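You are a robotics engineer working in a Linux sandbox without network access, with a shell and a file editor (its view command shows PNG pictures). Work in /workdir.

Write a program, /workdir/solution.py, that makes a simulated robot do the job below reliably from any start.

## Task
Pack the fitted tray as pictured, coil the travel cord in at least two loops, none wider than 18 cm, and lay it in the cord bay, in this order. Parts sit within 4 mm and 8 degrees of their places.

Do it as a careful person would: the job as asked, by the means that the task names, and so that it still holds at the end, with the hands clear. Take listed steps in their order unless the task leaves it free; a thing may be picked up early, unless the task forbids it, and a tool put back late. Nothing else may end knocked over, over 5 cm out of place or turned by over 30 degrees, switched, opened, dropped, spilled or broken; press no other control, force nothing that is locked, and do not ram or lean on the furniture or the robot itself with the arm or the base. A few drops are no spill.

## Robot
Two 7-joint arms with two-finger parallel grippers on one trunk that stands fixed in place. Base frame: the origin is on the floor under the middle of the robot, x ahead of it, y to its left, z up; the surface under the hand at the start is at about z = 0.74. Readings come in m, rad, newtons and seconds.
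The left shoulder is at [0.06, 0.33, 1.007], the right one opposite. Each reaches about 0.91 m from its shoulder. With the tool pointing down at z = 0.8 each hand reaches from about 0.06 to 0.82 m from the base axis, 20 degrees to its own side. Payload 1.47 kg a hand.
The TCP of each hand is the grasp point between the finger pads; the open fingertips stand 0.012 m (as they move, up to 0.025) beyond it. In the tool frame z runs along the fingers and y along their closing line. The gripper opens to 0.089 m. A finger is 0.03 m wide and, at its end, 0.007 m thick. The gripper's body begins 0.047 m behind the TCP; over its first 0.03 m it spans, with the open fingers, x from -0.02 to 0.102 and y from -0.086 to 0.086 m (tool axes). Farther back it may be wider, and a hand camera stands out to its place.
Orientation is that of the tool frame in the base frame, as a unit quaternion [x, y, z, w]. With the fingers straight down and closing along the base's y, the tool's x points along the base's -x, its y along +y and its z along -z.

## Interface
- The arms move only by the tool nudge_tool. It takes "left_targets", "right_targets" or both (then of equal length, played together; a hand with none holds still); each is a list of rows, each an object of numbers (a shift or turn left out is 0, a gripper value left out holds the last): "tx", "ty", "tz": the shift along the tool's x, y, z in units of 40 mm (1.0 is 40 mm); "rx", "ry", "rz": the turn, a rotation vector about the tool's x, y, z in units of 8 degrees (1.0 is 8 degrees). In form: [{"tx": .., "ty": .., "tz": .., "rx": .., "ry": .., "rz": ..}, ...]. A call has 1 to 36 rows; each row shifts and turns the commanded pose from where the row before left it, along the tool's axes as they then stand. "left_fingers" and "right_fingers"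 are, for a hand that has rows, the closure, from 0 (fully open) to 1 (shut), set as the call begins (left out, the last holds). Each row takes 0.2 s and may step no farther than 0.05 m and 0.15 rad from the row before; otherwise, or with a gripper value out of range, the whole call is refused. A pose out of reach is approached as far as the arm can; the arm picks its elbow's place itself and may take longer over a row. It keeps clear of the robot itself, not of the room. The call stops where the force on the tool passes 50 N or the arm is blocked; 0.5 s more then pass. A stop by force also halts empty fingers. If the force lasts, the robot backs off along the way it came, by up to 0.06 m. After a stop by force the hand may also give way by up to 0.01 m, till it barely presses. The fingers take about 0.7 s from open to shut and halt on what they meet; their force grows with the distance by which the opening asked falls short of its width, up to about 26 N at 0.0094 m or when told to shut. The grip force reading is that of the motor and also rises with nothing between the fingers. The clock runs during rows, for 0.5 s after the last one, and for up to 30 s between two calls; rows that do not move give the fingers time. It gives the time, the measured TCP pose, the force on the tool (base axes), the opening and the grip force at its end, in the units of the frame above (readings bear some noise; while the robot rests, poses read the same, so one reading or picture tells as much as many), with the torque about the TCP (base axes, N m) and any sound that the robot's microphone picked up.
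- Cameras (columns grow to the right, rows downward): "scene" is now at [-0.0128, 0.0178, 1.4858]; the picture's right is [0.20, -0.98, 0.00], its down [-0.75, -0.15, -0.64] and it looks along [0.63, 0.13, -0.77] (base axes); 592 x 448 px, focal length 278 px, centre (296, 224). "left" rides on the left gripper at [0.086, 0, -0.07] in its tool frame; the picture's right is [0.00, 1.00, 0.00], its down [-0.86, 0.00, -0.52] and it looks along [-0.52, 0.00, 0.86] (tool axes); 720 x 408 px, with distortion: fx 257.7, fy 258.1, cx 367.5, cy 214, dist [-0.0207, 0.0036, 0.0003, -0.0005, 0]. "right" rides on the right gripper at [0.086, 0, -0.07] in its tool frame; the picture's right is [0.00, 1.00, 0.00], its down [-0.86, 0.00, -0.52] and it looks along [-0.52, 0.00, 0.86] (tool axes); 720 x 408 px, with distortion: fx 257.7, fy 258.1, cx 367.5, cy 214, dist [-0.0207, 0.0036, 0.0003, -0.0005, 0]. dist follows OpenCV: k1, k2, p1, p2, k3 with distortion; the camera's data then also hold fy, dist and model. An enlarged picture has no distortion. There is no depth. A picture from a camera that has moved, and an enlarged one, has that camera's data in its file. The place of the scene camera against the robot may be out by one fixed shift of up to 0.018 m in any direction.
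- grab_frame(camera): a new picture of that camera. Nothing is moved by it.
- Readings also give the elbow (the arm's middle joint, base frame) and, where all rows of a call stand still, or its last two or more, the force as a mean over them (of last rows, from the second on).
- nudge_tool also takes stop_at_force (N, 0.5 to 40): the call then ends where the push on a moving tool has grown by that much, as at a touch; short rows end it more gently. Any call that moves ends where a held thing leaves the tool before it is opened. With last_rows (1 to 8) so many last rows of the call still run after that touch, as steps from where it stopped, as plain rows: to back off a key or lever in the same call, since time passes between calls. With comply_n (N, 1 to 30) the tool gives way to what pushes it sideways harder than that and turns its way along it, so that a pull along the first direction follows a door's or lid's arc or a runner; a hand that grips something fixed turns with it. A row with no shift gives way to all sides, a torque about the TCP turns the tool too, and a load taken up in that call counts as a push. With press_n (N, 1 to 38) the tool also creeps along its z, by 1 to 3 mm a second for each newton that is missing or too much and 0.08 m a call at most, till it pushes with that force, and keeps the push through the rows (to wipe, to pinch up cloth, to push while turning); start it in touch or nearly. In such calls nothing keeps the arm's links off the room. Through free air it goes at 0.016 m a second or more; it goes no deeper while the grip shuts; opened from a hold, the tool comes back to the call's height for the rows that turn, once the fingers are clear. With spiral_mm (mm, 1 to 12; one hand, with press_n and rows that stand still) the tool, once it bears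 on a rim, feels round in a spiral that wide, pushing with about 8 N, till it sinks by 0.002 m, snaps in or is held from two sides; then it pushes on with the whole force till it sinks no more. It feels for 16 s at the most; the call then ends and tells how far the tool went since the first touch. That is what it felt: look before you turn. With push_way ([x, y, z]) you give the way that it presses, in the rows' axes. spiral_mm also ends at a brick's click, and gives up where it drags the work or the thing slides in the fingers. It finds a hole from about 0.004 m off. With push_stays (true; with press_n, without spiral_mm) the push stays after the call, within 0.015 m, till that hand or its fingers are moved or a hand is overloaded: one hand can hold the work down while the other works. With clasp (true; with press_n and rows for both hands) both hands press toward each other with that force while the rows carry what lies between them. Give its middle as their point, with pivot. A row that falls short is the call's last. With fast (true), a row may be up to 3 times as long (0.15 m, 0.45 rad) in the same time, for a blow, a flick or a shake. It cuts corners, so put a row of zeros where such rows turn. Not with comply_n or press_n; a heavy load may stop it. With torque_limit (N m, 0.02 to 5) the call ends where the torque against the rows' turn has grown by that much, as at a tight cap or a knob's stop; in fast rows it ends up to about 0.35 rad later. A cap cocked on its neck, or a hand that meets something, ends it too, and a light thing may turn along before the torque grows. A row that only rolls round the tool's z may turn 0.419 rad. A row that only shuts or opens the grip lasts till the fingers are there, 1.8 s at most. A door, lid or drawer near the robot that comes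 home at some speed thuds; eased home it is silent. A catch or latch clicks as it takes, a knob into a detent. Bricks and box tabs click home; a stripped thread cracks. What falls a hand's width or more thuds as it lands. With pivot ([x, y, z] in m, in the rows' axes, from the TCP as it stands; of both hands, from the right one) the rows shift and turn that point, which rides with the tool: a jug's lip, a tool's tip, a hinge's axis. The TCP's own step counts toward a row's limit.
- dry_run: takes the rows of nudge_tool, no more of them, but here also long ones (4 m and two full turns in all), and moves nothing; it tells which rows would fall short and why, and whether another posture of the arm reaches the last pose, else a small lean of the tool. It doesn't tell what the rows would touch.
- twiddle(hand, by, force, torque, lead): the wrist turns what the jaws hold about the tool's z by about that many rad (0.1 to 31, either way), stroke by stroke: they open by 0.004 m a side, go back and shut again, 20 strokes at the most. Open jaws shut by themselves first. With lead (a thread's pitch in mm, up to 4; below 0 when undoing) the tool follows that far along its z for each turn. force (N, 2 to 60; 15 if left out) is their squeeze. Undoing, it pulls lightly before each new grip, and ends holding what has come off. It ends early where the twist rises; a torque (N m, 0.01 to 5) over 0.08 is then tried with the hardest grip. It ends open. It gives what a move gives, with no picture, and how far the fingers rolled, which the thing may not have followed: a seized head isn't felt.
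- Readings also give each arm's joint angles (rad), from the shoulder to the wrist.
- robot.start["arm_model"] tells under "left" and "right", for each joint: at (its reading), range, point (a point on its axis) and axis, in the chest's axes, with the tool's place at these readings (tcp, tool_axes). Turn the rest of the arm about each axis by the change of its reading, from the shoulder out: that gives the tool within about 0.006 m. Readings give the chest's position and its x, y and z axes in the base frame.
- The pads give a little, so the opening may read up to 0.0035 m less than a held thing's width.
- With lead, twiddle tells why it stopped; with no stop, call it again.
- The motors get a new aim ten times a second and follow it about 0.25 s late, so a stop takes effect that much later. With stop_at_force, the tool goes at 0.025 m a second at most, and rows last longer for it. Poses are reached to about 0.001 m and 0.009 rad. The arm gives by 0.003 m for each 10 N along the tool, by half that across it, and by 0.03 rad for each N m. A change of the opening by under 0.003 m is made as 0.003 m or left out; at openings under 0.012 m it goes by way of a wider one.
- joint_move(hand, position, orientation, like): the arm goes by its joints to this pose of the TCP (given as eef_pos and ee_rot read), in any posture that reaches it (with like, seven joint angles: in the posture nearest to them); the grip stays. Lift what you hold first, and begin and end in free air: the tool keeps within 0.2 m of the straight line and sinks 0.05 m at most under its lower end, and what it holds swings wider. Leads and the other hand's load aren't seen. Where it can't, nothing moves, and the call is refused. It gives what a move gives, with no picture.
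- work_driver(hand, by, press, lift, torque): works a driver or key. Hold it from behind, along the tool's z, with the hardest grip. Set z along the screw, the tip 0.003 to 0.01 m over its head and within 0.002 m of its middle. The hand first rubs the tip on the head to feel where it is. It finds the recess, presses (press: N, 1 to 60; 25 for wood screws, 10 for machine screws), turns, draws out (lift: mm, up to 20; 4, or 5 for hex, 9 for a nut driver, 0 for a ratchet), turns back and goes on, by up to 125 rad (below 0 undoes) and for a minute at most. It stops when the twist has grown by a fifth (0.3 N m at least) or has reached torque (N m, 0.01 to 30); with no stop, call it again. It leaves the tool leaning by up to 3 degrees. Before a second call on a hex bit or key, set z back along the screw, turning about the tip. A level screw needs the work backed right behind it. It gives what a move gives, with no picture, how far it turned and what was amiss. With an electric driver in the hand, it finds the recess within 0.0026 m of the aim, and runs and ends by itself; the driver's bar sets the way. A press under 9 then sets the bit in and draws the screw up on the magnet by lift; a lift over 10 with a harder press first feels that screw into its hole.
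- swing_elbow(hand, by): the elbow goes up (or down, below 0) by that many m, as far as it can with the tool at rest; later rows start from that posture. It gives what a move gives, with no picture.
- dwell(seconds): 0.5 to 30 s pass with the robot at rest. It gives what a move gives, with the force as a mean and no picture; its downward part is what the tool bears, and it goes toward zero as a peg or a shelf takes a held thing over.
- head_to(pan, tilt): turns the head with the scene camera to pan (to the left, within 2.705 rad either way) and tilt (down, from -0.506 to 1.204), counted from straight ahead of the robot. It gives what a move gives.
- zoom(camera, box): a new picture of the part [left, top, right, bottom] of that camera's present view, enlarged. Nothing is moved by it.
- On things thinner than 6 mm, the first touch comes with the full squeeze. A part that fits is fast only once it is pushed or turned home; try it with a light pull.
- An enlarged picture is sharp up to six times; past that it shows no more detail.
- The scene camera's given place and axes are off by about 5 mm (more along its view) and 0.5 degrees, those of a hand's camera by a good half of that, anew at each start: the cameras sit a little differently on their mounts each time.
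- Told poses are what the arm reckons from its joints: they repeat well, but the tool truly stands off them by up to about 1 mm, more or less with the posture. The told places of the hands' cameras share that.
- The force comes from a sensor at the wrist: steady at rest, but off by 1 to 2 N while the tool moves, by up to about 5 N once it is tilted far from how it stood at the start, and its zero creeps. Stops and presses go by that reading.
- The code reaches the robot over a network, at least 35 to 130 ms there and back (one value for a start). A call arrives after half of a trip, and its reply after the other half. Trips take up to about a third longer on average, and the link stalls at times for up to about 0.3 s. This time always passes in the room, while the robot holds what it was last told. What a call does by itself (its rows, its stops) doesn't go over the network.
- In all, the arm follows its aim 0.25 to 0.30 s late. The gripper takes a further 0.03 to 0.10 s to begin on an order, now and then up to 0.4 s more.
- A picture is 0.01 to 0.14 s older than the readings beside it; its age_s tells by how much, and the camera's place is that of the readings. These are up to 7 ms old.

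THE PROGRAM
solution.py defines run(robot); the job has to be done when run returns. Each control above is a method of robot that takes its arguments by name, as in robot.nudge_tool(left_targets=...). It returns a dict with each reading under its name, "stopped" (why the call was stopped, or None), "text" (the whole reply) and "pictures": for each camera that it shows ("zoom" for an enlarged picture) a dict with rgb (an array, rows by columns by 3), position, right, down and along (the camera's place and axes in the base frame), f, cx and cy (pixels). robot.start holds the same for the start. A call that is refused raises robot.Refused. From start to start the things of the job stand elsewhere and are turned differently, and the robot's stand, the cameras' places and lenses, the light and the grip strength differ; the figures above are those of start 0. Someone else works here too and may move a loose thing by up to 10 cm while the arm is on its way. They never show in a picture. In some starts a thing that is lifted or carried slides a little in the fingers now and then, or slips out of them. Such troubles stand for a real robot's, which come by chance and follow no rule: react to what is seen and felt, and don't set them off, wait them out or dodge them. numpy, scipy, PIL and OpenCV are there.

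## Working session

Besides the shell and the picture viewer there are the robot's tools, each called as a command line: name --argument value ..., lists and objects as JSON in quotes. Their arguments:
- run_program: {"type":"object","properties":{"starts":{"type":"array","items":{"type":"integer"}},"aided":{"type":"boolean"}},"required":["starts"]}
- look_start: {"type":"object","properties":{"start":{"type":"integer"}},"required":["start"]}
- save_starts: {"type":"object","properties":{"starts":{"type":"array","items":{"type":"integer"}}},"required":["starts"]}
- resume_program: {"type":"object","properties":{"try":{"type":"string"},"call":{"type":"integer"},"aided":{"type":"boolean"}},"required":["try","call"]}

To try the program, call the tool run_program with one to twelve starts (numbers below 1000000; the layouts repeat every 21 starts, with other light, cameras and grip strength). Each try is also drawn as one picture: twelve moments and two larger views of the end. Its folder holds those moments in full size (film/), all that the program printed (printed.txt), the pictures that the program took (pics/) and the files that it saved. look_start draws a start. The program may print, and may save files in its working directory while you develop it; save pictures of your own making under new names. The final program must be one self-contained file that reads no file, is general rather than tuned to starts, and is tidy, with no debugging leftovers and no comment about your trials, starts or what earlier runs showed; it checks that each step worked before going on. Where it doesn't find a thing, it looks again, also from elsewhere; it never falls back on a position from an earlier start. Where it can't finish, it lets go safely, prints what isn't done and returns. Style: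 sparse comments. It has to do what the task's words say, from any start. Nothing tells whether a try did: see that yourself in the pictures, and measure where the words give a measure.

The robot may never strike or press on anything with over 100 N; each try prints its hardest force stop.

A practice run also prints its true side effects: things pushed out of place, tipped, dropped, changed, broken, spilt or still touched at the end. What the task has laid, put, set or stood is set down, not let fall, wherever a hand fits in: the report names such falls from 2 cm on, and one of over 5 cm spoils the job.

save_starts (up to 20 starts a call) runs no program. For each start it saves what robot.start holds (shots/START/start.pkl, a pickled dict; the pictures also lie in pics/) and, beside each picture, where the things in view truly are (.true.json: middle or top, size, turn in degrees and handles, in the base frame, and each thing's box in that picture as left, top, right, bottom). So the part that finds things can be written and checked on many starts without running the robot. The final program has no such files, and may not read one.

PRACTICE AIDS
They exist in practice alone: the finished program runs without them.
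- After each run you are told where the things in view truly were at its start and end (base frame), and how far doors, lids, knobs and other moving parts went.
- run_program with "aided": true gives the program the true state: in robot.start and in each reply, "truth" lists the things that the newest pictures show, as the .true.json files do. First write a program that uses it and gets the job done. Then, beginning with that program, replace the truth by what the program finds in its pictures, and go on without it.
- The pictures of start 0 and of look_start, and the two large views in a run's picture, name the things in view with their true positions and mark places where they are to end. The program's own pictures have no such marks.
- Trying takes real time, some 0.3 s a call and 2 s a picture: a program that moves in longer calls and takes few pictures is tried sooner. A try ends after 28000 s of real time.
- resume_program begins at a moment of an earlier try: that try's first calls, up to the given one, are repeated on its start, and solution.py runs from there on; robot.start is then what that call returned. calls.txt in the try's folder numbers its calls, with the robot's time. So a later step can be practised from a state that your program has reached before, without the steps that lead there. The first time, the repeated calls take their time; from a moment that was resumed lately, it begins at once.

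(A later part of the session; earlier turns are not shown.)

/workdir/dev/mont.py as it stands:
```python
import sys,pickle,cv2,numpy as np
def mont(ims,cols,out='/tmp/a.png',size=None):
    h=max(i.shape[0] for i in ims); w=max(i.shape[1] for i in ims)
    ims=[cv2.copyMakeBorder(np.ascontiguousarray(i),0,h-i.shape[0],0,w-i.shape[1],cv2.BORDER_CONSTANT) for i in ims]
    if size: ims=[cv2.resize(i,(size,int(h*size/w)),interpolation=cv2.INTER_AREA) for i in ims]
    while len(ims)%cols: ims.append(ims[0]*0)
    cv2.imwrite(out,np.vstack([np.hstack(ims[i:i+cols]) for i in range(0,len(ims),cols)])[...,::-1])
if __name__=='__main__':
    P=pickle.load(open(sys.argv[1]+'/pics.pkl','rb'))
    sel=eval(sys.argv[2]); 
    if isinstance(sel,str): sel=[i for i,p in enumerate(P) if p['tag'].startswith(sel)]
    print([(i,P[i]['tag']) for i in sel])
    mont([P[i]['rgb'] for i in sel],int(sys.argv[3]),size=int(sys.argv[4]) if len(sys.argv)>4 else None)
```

View /tmp/a.png

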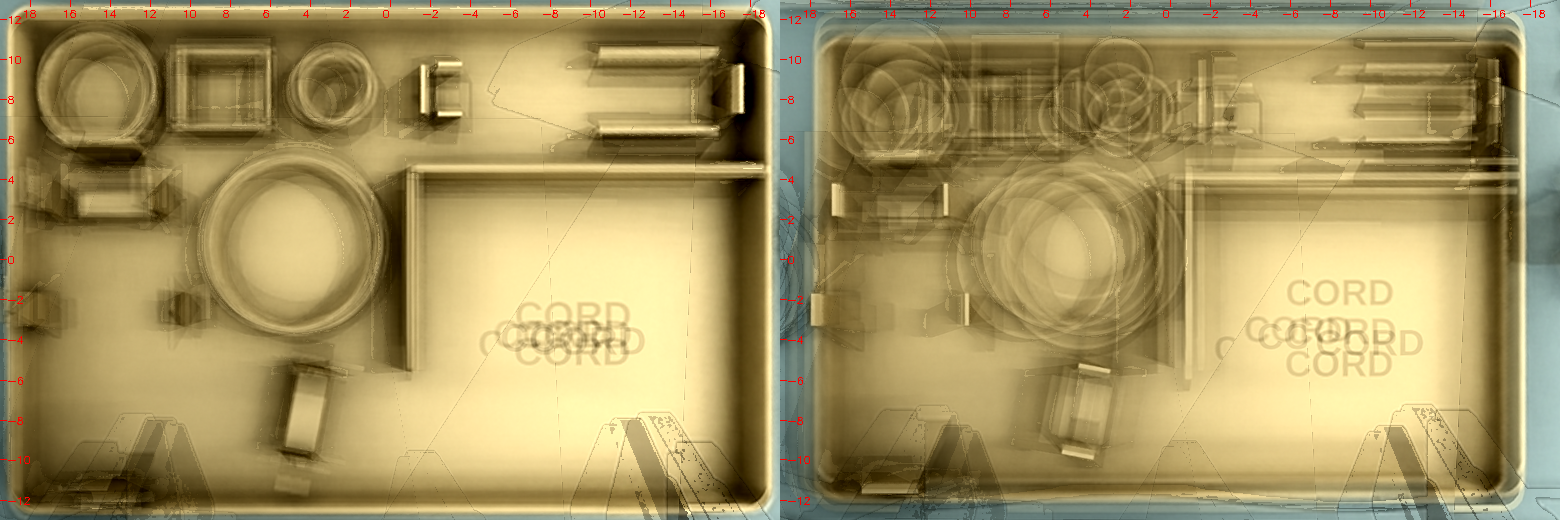

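```bash
cd /workdir && tail -5 /tmp/fit3.log; ps aux | grep python | head; ls dev dev/src runs
```

```text
1 6.22 7.55 s 0.99 [-1.956, 0.182, -0.665, -0.848, -0.904, -4.081, 0.073, -0.228, 0.016, 0.009, -4.135, 1.01, 0.358, -3.797, -0.005, -0.002]
2 6.12 7.98 s 0.98 [-1.913, 0.265, -0.701, -0.637, -0.922, -4.178, 0.139, -0.256, -0.004, 0.01, -4.004, 1.006, 0.29, -3.904, -0.006, -0.003]
3 6.23 7.4 s 0.98 [-1.965, 0.275, -0.629, -0.828, -1.044, -3.907, 0.152, -0.378, 0.017, 0.012, -4.157, 1.002, 0.0, -3.671, -0.005, -0.002]
4 6.62 8.86 s 1.03 [-1.999, 0.433, -0.515, -0.764, -1.182, -3.771, 0.069, -0.417, 0.054, 0.009, -4.25, 0.999, -0.296, -3.808, -0.007, -0.003]
5 6.85 8.07 s 1.02 [-2.0, 0.421, -0.583, -0.716, -1.191, -3.933, 0.044, -0.49, 0.05, 0.004, -4.337, 1.001, -0.133, -3.848, -0.006, -0.006]
agent     3229  0.0  0.0   4320  2608 ?        S    23:47   0:00 grep python
dev:
P1.pkl
P2cam.pkl
P2tcp.pkl
P3avgavg.pkl
P3camcam.pkl
P3camtcp.pkl
P3tcpcam.pkl
P3tcptcp.pkl
base.py
cal2.py
cal3.py
cma.py
cord0.npy
cordlen.py
e_flip.py
exp.py
fit.py
kin.py
lib.py
mk.sh
mont.py
opt_A.npy
opt_B.npy
parts1.py
parts2.py
rod.py
rod2.py
rodcal.py
rodfit.npy
rodview.py
seq.py
seqview.py
shape.py
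shim.py
src
t_flip.py
t_ik.py
t_tr.py
tray1.py
tray2.py
tray3.py
wind.py
wind2.py

dev/src:
00_head.py
10_arm.py
20_view.py
60_trace.py

runs:
002_start1
003_start0
004_start0
005_start0
006_start0
007_start0
008_start0
009_start0
010_start0
011_start0
012_start0
013_start0
```

```bash
cd /workdir && cat dev/src/00_head.py dev/src/10_arm.py dev/src/20_view.py
```

```text
"""Pack the fitted tray as its leaflet shows, then coil the travel cord into the cord bay."""
import itertools

import cv2
import numpy as np
from scipy.ndimage import gaussian_filter1d
from scipy.optimize import least_squares
from scipy.spatial import cKDTree
from scipy.spatial.transform import Rotation as Rot

TABLE = 0.74
FLOOR = TABLE + 0.005
RIM = TABLE + 0.0288
UP = np.array([0.0, 0.0, 1.0])
FULL_GAP = 0.0889


class Trouble(Exception):
    """A step did not work out and may be tried again."""


def vec(*values):
    return np.array(values, float)


def unit(v):
    return v / (np.linalg.norm(v, axis=-1, keepdims=True) + 1e-12)


def turn(rotvec):
    return Rot.from_rotvec(rotvec).as_matrix()


def yawed(angle):
    return turn(np.multiply.outer(angle, UP))


def rotvec(R):
    return Rot.from_matrix(R).as_rotvec()


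def heading(v):
    return np.arctan2(v[..., 1], v[..., 0])


def wrap(angle, period=2 * np.pi):
    return (angle + period / 2) % period - period / 2


def aim(yaw=0.0, pitch=0.0, roll=0.0):
    """Fingers down, tipped toward the heading yaw by pitch; at roll 0 the camera leads."""
    return Rot.from_euler("ZYZ", [yaw, -pitch, roll]).as_matrix() @ np.diag([1.0, -1.0, -1.0])


# ---------------------------------------------------------------- arms

def tip_depth(gap):
    """How far the fingertips stand beyond the TCP at this opening."""
    return np.sqrt(0.055 ** 2 - (gap / 2 - 0.009) ** 2) - 0.03004


class Chain:
    """Kinematics of one arm, for many postures at once."""

    def __init__(self, start, side):
        model = start["arm_model"][side]
        origin, axes = np.array(start["chest position"]), np.array(start["chest axes"])
        self.at = np.array(model["at"])
        self.low, self.high = np.array(model["range"]).T
        self.points = origin + np.array(model["point"]) @ axes
        self.axes = unit(np.array(model["axis"]) @ axes)
        self.tcp = origin + np.array(model["tcp"]) @ axes
        self.tool = turn(rotvec((np.array(model["tool_axes"]) @ axes).T))
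        self.cross = np.array([np.cross(np.eye(3), a) for a in self.axes])
        self.shoulder = self.points[0]

    def forward(self, q):
        q = np.atleast_2d(q)
        R, t = np.tile(np.eye(3), (len(q), 1, 1)), np.zeros((len(q), 3))
        points, axes = np.zeros((2, len(q), 7, 3))
        for i, K in enumerate(self.cross):
            points[:, i], axes[:, i] = R @ self.points[i] + t, R @ self.axes[i]
            d = (q[:, i] - self.at[i])[:, None, None]
            R = R @ (np.eye(3) + np.sin(d) * K + (1 - np.cos(d)) * (K @ K))
            t = points[:, i] - R @ self.points[i]
        return R @ self.tcp + t, R @ self.tool, points, axes

    def inverse(self, p, R, q=None, steps=40):
        """Joint angles with the elbow high, and how far they miss the pose."""
        p, R = np.atleast_2d(p), np.reshape(R, (-1, 3, 3))
        if q is None:
            q = np.tile([0, 0.3, 0, 1.5, 0, 1.3, 0], (len(p), 1))
            q[:, 0] = np.sign(self.axes[0, 2]) * heading(p - self.shoulder)
            _, Q, _, axes = self.forward(q)
            Q = turn(np.cross(Q[:, :, 2], R[:, :, 2])) @ Q
            sine = (np.cross(Q[:, :, 0], R[:, :, 0]) * R[:, :, 2]).sum(1) * (axes[:, 6, 2] * -1).round()
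            q[:, 6] = np.arctan2(sine, (Q[:, :, 0] * R[:, :, 0]).sum(1))
        q = np.array(np.broadcast_to(q, (len(p), 7)))
        for i in range(steps):
            t, Q, points, axes = self.forward(q)
            miss = np.c_[p - t, 0.3 * rotvec(R @ Q.transpose(0, 2, 1))]
            Jt = np.concatenate([np.cross(axes, t[:, None] - points), 0.3 * axes], 2)
            J = Jt.transpose(0, 2, 1)
            wish = np.zeros_like(q)
            wish[:, 2] = -0.3 * q[:, 2] * (i < steps - 8)
            rest = miss[..., None] - J @ wish[..., None]
            step = wish + (Jt @ np.linalg.solve(J @ Jt + 4e-4 * np.eye(6), rest))[..., 0]
            step *= np.minimum(1, 0.4 / (np.abs(step).max(1, keepdims=True) + 1e-9))
            q = np.clip(q + step, self.low + 0.05, self.high - 0.05)
        return q, np.linalg.norm(miss, axis=1)


class Link:
    """The robot together with its newest readings."""

    def __init__(self, robot):
        self.robot, self.reading = robot, dict(robot.start)

    def call(self, control, **arguments):
        try:
            reply = getattr(self.robot, control)(**arguments)
        except self.robot.Refused as refusal:
            raise Trouble(f"{control} was refused: {refusal}") from None
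        self.reading.update(reply)
        return reply


class Hand:
    def __init__(self, link, side):
        self.link, self.side = link, side
        self.chain = Chain(link.reading, side)
        self.mount = np.zeros(6)

    def read(self, name):
        return np.array(self.link.reading[f"{self.side}_{name}"], float)

    @property
    def p(self):
        return self.read("eef_pos")

    @property
    def R(self):
        return Rot.from_quat(self.read("ee_rot")).as_matrix()

    @property
    def gap(self):
        return float(self.read("finger_gap"))

    def rows(self, poses, step=0.035):
        p, R, rows = self.p, self.R, []
        for q, Q in poses:
            spin = rotvec(R.T @ Q)
            n = max(1, int(np.ceil(max(np.linalg.norm(q - p) / step, np.linalg.norm(spin) / 0.135))))
            for i in range(n):
                values = np.r_[(q - p) @ R @ turn(spin * i / n) / 0.04, np.degrees(spin) / 8] / n
                rows.append(dict(zip(("tx", "ty", "tz", "rx", "ry", "rz"), values.tolist())))
            p, R = q, Q
        return rows

    def follow(self, poses, step=0.035, **options):
        """Move through the poses; gives the reason if the move was stopped."""
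        rows = self.rows(poses, step)
        for i in range(0, len(rows), 36):
            reply = self.link.call("nudge_tool", **{f"{self.side}_targets": rows[i:i + 36]}, **options)
            if reply["stopped"]:
                return reply["stopped"]
        return None

    def move(self, p, R=None, step=0.035, **options):
        return self.follow([(np.array(p, float), self.R if R is None else R)], step, **options)

    def jump(self, p, R, like=None):
        """Go to a pose in free air by the joints."""
        if like is None:
            q, miss = self.chain.inverse(p, R)
            if miss[0] > 0.002:
                raise Trouble("a pose is out of reach")
            like = q[0]
        reply = self.link.call("joint_move", hand=self.side, position=np.array(p, float).tolist(),
                               orientation=Rot.from_matrix(R).as_quat().tolist(), like=like.tolist())
        if reply["stopped"]:
            raise Trouble(f"the {self.side} arm was stopped: {reply['stopped']}")

    def fingers(self, gap):
        closure = float(np.clip(1 - gap / FULL_GAP, 0, 1))
        self.link.call("nudge_tool", **{f"{self.side}_targets": [{}], f"{self.side}_fingers": closure})
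        return self.gap

    def look(self, point=None, size=0.1):
        """An undistorted picture: the whole view, or enlarged round a point."""
        box = [0, 0, 720, 408]
        if point is not None:
            c = ((point - self.p) @ self.R - CAMERA_AT) @ CAMERA_AXES
            half = np.clip(129 * size / c[2], 34, 204) * vec(720 / 408, 1)
            middle = np.clip(vec(367, 214) + 258 * c[:2] / c[2], half, vec(720, 408) - half)
            box = np.r_[middle - half, middle + half].round().astype(int).tolist()
        picture = self.link.call("zoom", camera=self.side, box=box)["pictures"]["zoom"]
        return View(picture, self.p, self.gap, self.mount)


# ---------------------------------------------------------------- pictures

CAMERA_AT = vec(0.086, 0, -0.07)
CAMERA_AXES = turn(rotvec(np.array([[0, 1, 0], [-0.8565, 0, -0.5161], [-0.5161, 0, 0.8565]]).T))


def box_points(x, y, z):
    return np.array(list(itertools.product(x, y, z)), float)


def gripper_pieces(gap):
    """Convex pieces that cover the gripper, in tool axes."""
    tip, half = tip_depth(gap), gap / 2
    pieces = [box_points((-0.02, 0.03), (-0.06, 0.06), (-0.065, -0.047))]
    for sign in (-1, 1):
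        pad = box_points((-0.016, 0.016), (half - 0.001, half + 0.008), (tip - 0.045, tip + 0.001))
        back = box_points((-0.016, 0.016), (half, half + 0.017), (tip - 0.045, tip - 0.02))
        lever = box_points((-0.016, 0.018), (0.005, half * 0.6 + 0.055), (-0.06, -0.05))
        pieces += [np.r_[pad, back] * [1, sign, 1], np.r_[back[::2], lever] * [1, sign, 1]]
    return pieces


class View:
    """A picture of a hand camera with its place; mount is that hand's correction."""

    def __init__(self, picture, tcp, gap, mount):
        self.rgb = cv2.GaussianBlur(np.asarray(picture["rgb"], np.float32), (0, 0), 0.7)
        self.f, self.centre = picture["f"], vec(picture["cx"], picture["cy"]) - 0.5
        self.told = turn(rotvec(np.array([picture["right"], picture["down"], picture["along"]]).T))
        self.tcp, self.gap, self.tool = tcp, gap, self.told @ CAMERA_AXES.T
        self.place(mount)

    def place(self, mount):
        self.p = self.tcp + self.tool @ CAMERA_AT + self.told @ mount[:3]
        self.axes = self.told @ turn(mount[3:])

    def project(self, X):
        c = (X - self.p) @ self.axes
        return self.centre + self.f * c[..., :2] / np.maximum(c[..., 2:], 1e-3)

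    def on_plane(self, uv, z):
        ray = np.concatenate([(uv - self.centre) / self.f, np.ones_like(uv[..., :1])], -1) @ self.axes.T
        return self.p + ray * (z - self.p[2]) / np.minimum(ray[..., 2:], -1e-3)

    def cover(self, pieces):
        mask = np.zeros(self.rgb.shape[:2], np.uint8)
        for piece in pieces:
            hull = cv2.convexHull(np.clip(self.project(piece), -2e4, 2e4).astype(np.float32))
            cv2.fillConvexPoly(mask, (hull * 8).round().astype(np.int32), 1, shift=3)
        return mask > 0

    def gripper(self):
        return self.cover([self.tcp + piece @ self.tool.T for piece in gripper_pieces(self.gap)])


def sample(image, uv, outside=np.nan):
    """Interpolated values of an image at any array of pixel places."""
    flat = np.asarray(uv, np.float32).reshape(-1, 2)
    grid = np.r_[flat, np.zeros((-len(flat) % 1024, 2), np.float32)].reshape(-1, 1024, 2)
    values = cv2.remap(image, grid, None, cv2.INTER_LINEAR, borderMode=cv2.BORDER_CONSTANT,
                       borderValue=(outside,) * 4)
    return values.reshape(-1, *image.shape[2:])[:len(flat)].reshape(*uv.shape[:-1], *image.shape[2:])


def disc(radius):
    return cv2.getStructuringElement(cv2.MORPH_ELLIPSE, (2 * int(round(radius)) + 1,) * 2)


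def viewpoint(eye, target, facing=0.0):
    """The tool pose at which its camera looks from eye at target, the picture's top toward facing."""
    along = unit(target - eye)
    right = unit(np.cross(along, yawed(facing)[:, 0] + 0.3 * UP))
    R = np.array([right, np.cross(along, right), along]).T @ CAMERA_AXES.T
    return eye - R @ CAMERA_AT, R
```

```bash
cd /workdir && cat dev/src/60_trace.py dev/shim.py dev/lib.py dev/mk.sh dev/e_flip.py
```

```text
# ---------------------------------------------------------------- tracing the cord

CORD_LENGTH = 1.10
CORD_STEP = 0.01


def cord_evidence(view):
    """Per pixel: 1 on thin black lines, about a half where it cannot be told, else 0."""
    grey = view.rgb.mean(2)
    width = view.f * 0.005 / max(view.p[2] - FLOOR, 0.1)
    ground = cv2.morphologyEx(grey, cv2.MORPH_CLOSE, disc(2.2 * width))
    level = np.median(grey)
    black = np.clip((0.72 - grey / level) / 0.36, 0, 1)
    thin = np.clip((0.85 - grey / (ground + 1)) / 0.45, 0, 1)
    evidence = black * np.maximum(thin, 0.45)
    evidence[view.gripper()] = 0.45
    return cv2.GaussianBlur(evidence.astype(np.float32), (0, 0), 0.25 * width)


def trace_cord(views, root, way, tray, beam=250):
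    """The cord's middle line from its root on, by a beam search over all views; with its support."""
    maps = [cord_evidence(view) for view in views]
    widths = [view.f * 0.0035 / (view.p[2] - FLOOR) for view in views]
    bends = np.array(list(itertools.product(np.arange(-4, 5) * 0.09, np.arange(-2, 3) * 0.11)))
    shifts = np.array(list(itertools.product(*[np.arange(-3, 4) * 0.002] * 3)))
    paths = (root + shifts)[:, None]
    angles = np.tile([heading(way), np.arcsin(way[2])], (len(paths), 1))
    last, cost, support = np.zeros((len(paths), 2)), 2e4 * (shifts ** 2).sum(1), np.zeros((len(paths), 0))
    for _ in range(int(round(CORD_LENGTH / CORD_STEP))):
        a = angles[:, None] + bends
        step = CORD_STEP * np.stack([np.cos(a[..., 0]) * np.cos(a[..., 1]),
                                     np.sin(a[..., 0]) * np.cos(a[..., 1]), np.sin(a[..., 1])], -1)
        ends = paths[:, -1, None] + step
        seen = np.array([sample(m, v.project(np.stack([ends, ends - step / 2])), 0.45).mean(0)
                         for m, v in zip(maps, views)])
        lowest = np.where((np.abs(ends - tray)[..., :2] < [0.125, 0.188]).all(-1), FLOOR, TABLE)
        height = ends[..., 2] - lowest - 0.0025
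        prior = (cost[:, None] + 2.0 * (bends ** 2).sum(1) + 2.0 * ((bends - last[:, None]) ** 2).sum(-1)
                 + 0.5 * np.abs(height) + 150 * np.maximum(-0.002 - height, 0))
        picks = np.argsort((prior + 2 * (1 - seen.mean(0))).ravel())[:8 * beam]
        cells = np.c_[ends.reshape(-1, 3)[picks] / [0.002, 0.002, 0.003], a.reshape(-1, 2)[picks] / 0.15]
        picks = picks[np.sort(np.unique(cells.round() @ 1009.0 ** np.arange(5), return_index=True)[1])]
        i, j = np.unravel_index(picks[:3 * beam], prior.shape)
        seen = seen[:, i, j]
        if paths.shape[1] > 12:
            for k, view in enumerate(views):  # pixels that the path already explains count less
                old, new = view.project(paths[:, :-10]), view.project(ends[i, j])[:, None]
                n = np.arange(len(i))
                near = np.clip(((old[i] - new) ** 2).sum(-1).argmin(1), 1, old.shape[1] - 2)
                along, off = unit(old[i, near + 1] - old[i, near - 1]), new[:, 0] - old[i, near]
                off -= along * np.clip((off * along).sum(1), -2 * widths[k], 2 * widths[k])[:, None]
                seen[k, n] *= np.clip(np.linalg.norm(off, axis=1) / widths[k], 0.5, 1)
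        total = prior[i, j] + 2 * (1 - seen.mean(0))
        keep = np.argsort(total)[:beam]
        i, j, cost = i[keep], j[keep], total[keep]
        paths, angles, last = np.concatenate([paths[i], ends[i, j, None]], 1), a[i, j], bends[j]
        support = np.c_[support[i], seen.mean(0)[keep]]
    return paths[0], support[0]


import pickle
def shim(robot):
    if 'arm_model' not in robot.start:
        r = robot.dwell(seconds=0.5); robot.start.update({k: v for k, v in r.items() if k != 'pictures'})
        robot.start['chest position'] = [0, 0, 0]; robot.start['chest axes'] = np.eye(3); robot.start['arm_model'] = {}
        for h, g in (('left', 1), ('right', -1)):
            y = .33 * g
            robot.start['arm_model'][h] = dict(at=[0] * 7, range=[[-3.05433, 3.05433], [-2.02458, 2.05949], [-3.05433, 3.05433], [-0.05236, 3.15905], [-3.05433, 3.05433], [-1.65806, 3.10669], [-3.05433, 3.05433]],
                 point=[[.06, y, 1.007], [.06, y, 1.007], [.06, y, 1.3], [.1125, y, 1.3], [.035, y, 1.6425], [.035, y, 1.6425], [-.041, y, 1.7395]],
                 axis=[[0, 0, -g], [0, 1., 0]] * 3 + [[0, 0, -g]], tcp=[-.041, y, 1.8893], tool_axes=np.diag([-1., -1, 1]))
SAVED = []; TAG = ['']
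_init = View.__init__
def _keep(self, picture, tcp, gap, mount):
    _init(self, picture, tcp, gap, mount); self.n = len(SAVED)
    SAVED.append(dict(picture, tcp=tcp, gap=gap, mount=np.array(mount), tag=TAG[0]))
View.__init__ = _keep
def dump(): pickle.dump(SAVED, open('pics.pkl', 'wb'))
CAL0 = {'left': np.array([-2.0, 0.8, -8.1, 0.7, -0.3, 2.3]) / 1000, 'right': np.array([-3.2, -0.4, 3.5, -0.3, -0.9, -4.3]) / 1000}
np.set_printoptions(precision=4, suppress=True, linewidth=200)
import glob as _g, os as _o
for _f in sorted(_g.glob('/workdir/dev/src/*.py')): exec(compile(open(_f).read(), _f, 'exec'))
import pickle, time, sys
from mont import mont
np.set_printoptions(precision=4, suppress=True, linewidth=200)
def load(run, tag=None):
    d = sorted(_g.glob(f'/workdir/runs/{run}*'))[0]; out = []
    for p in pickle.load(open(d + '/pics.pkl', 'rb')):
        if 'mount' in p and (tag is None or p['tag'] == tag):
            v = View(p, p['tcp'], p['gap'], p['mount']); v.raw = p; v.tag = p['tag']; out.append(v)
    return out
def dots(v, X, col=(255, 0, 0), im=None, r=1.2):
    im = np.ascontiguousarray(v.raw['rgb']).copy() if im is None else im
    for u in v.project(np.reshape(X, (-1, 3))):
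        if np.abs(u).max() < 5e3: cv2.circle(im, tuple(np.round(u * 16).astype(int)), int(r * 16), col, -1, cv2.LINE_AA, 4)
    return im
def fakestart():
    return pickle.load(open('/workdir/shots/0/start.pkl', 'rb'))
#!/bin/sh
cd /workdir; cat dev/src/*.py dev/shim.py "$@" > solution.py; python3 -m py_compile solution.py
TRAYC = vec(.625, .11, 0)
def tool(h, lx=0, ly=0): return turn(np.radians([ly, -lx, 0])) @ aim(np.radians(h))
def stroke(hand, keys, step=.025):
    poses = []
    for a, b in zip(keys, keys[1:]):
        n = max(1, int(np.ceil(max(np.linalg.norm(b[:3] - a[:3]) / step, abs(b[3] - a[3]) / 7.4))))
        poses += [(k[:3], tool(*k[3:])) for k in np.linspace(a, b, n + 1)[1:]]
    s = hand.follow(poses); print('stroke', s, hand.p - keys[-1][:3], np.degrees(np.linalg.norm(rotvec(hand.R.T @ tool(*keys[-1][3:])))).round(1), hand.read('joint angles').round(2), hand.gap, hand.read('wrist_force'), hand.read('gripper_force'))
def survey(hand, tag, eyes=((.42, -.25, .42, -.25), (.62, -.05, .52, -.02), (.35, -.05, .42, 0), (.45, .1, .45, .13))):
    TAG[0] = tag; V = []
    for e in eyes:
        hand.jump(*viewpoint(vec(*e[:2], 1.12), vec(*e[2:], .74), 1.57)); V.append(hand.look())
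    X, s = trace_cord(V, TRAYC + vec(-.084, .002, .781), vec(-.196, -.98, 0), TRAYC); print(tag, 'support', s.mean().round(2), s.min().round(2)); np.save(f'trace_{tag}.npy', X); hand.jump(vec(.35, -.35, 1.0), aim(0))
    return X
def run(robot):
    shim(robot); link = Link(robot); L, R = Hand(link, 'left'), Hand(link, 'right'); L.mount, R.mount = CAL0['left'], CAL0['right']
    def tr(): print([(t['name'], t.get('centre', t.get('top'))) for t in robot.grab_frame(camera='scene')['truth'] if 'bay' in t['name'] or 'tray' in t['name']])
    try:
        robot.head_to(pan=0.1, tilt=0.87)
        L.jump(vec(.42, .36, 1.1), aim(0)); R.fingers(0)
        X = survey(R, 'a')
        n = 31; p = X[n]; h = np.degrees(heading(X[n + 2] - X[n - 2])); h = (h + 360) % 360 - 360; print('grip', p, h)
        k = vec(p[0], p[1], TABLE + .0255, max(h, -180), 0, 0)
        L.jump(k[:3] + .08 * UP, tool(k[3])); L.fingers(.04); stroke(L, [k + vec(0, 0, .08, 0, 0, 0), k]); print(L.fingers(0), L.read('gripper_force'))
        mid = vec(.591, .003, .934, 14, 0, 0); up = k + (mid - k) * [.15, .15, 0, .1, 0, 0]; up[2] += .08
        keys = [k, up, mid, vec(.64, -.04, .85, 120, -16, -15), vec(.654, .03, .788, 55, -16, -15)]
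        for i in range(4):
            stroke(L, keys[i:i + 2]); link.call('dwell', seconds=.5); r = robot.zoom(camera='scene', box=[150, 130, 450, 357])['pictures']['zoom']; SAVED.append(dict(r, tag=f's{i}')); tr()
        L.fingers(.016); tr(); L.move(L.p - .09 * L.R[:, 2]); tr(); L.move(L.p + .1 * UP); L.jump(vec(.42, .36, 1.1), aim(0))
        X = survey(R, 'b')
    finally: dump()
```

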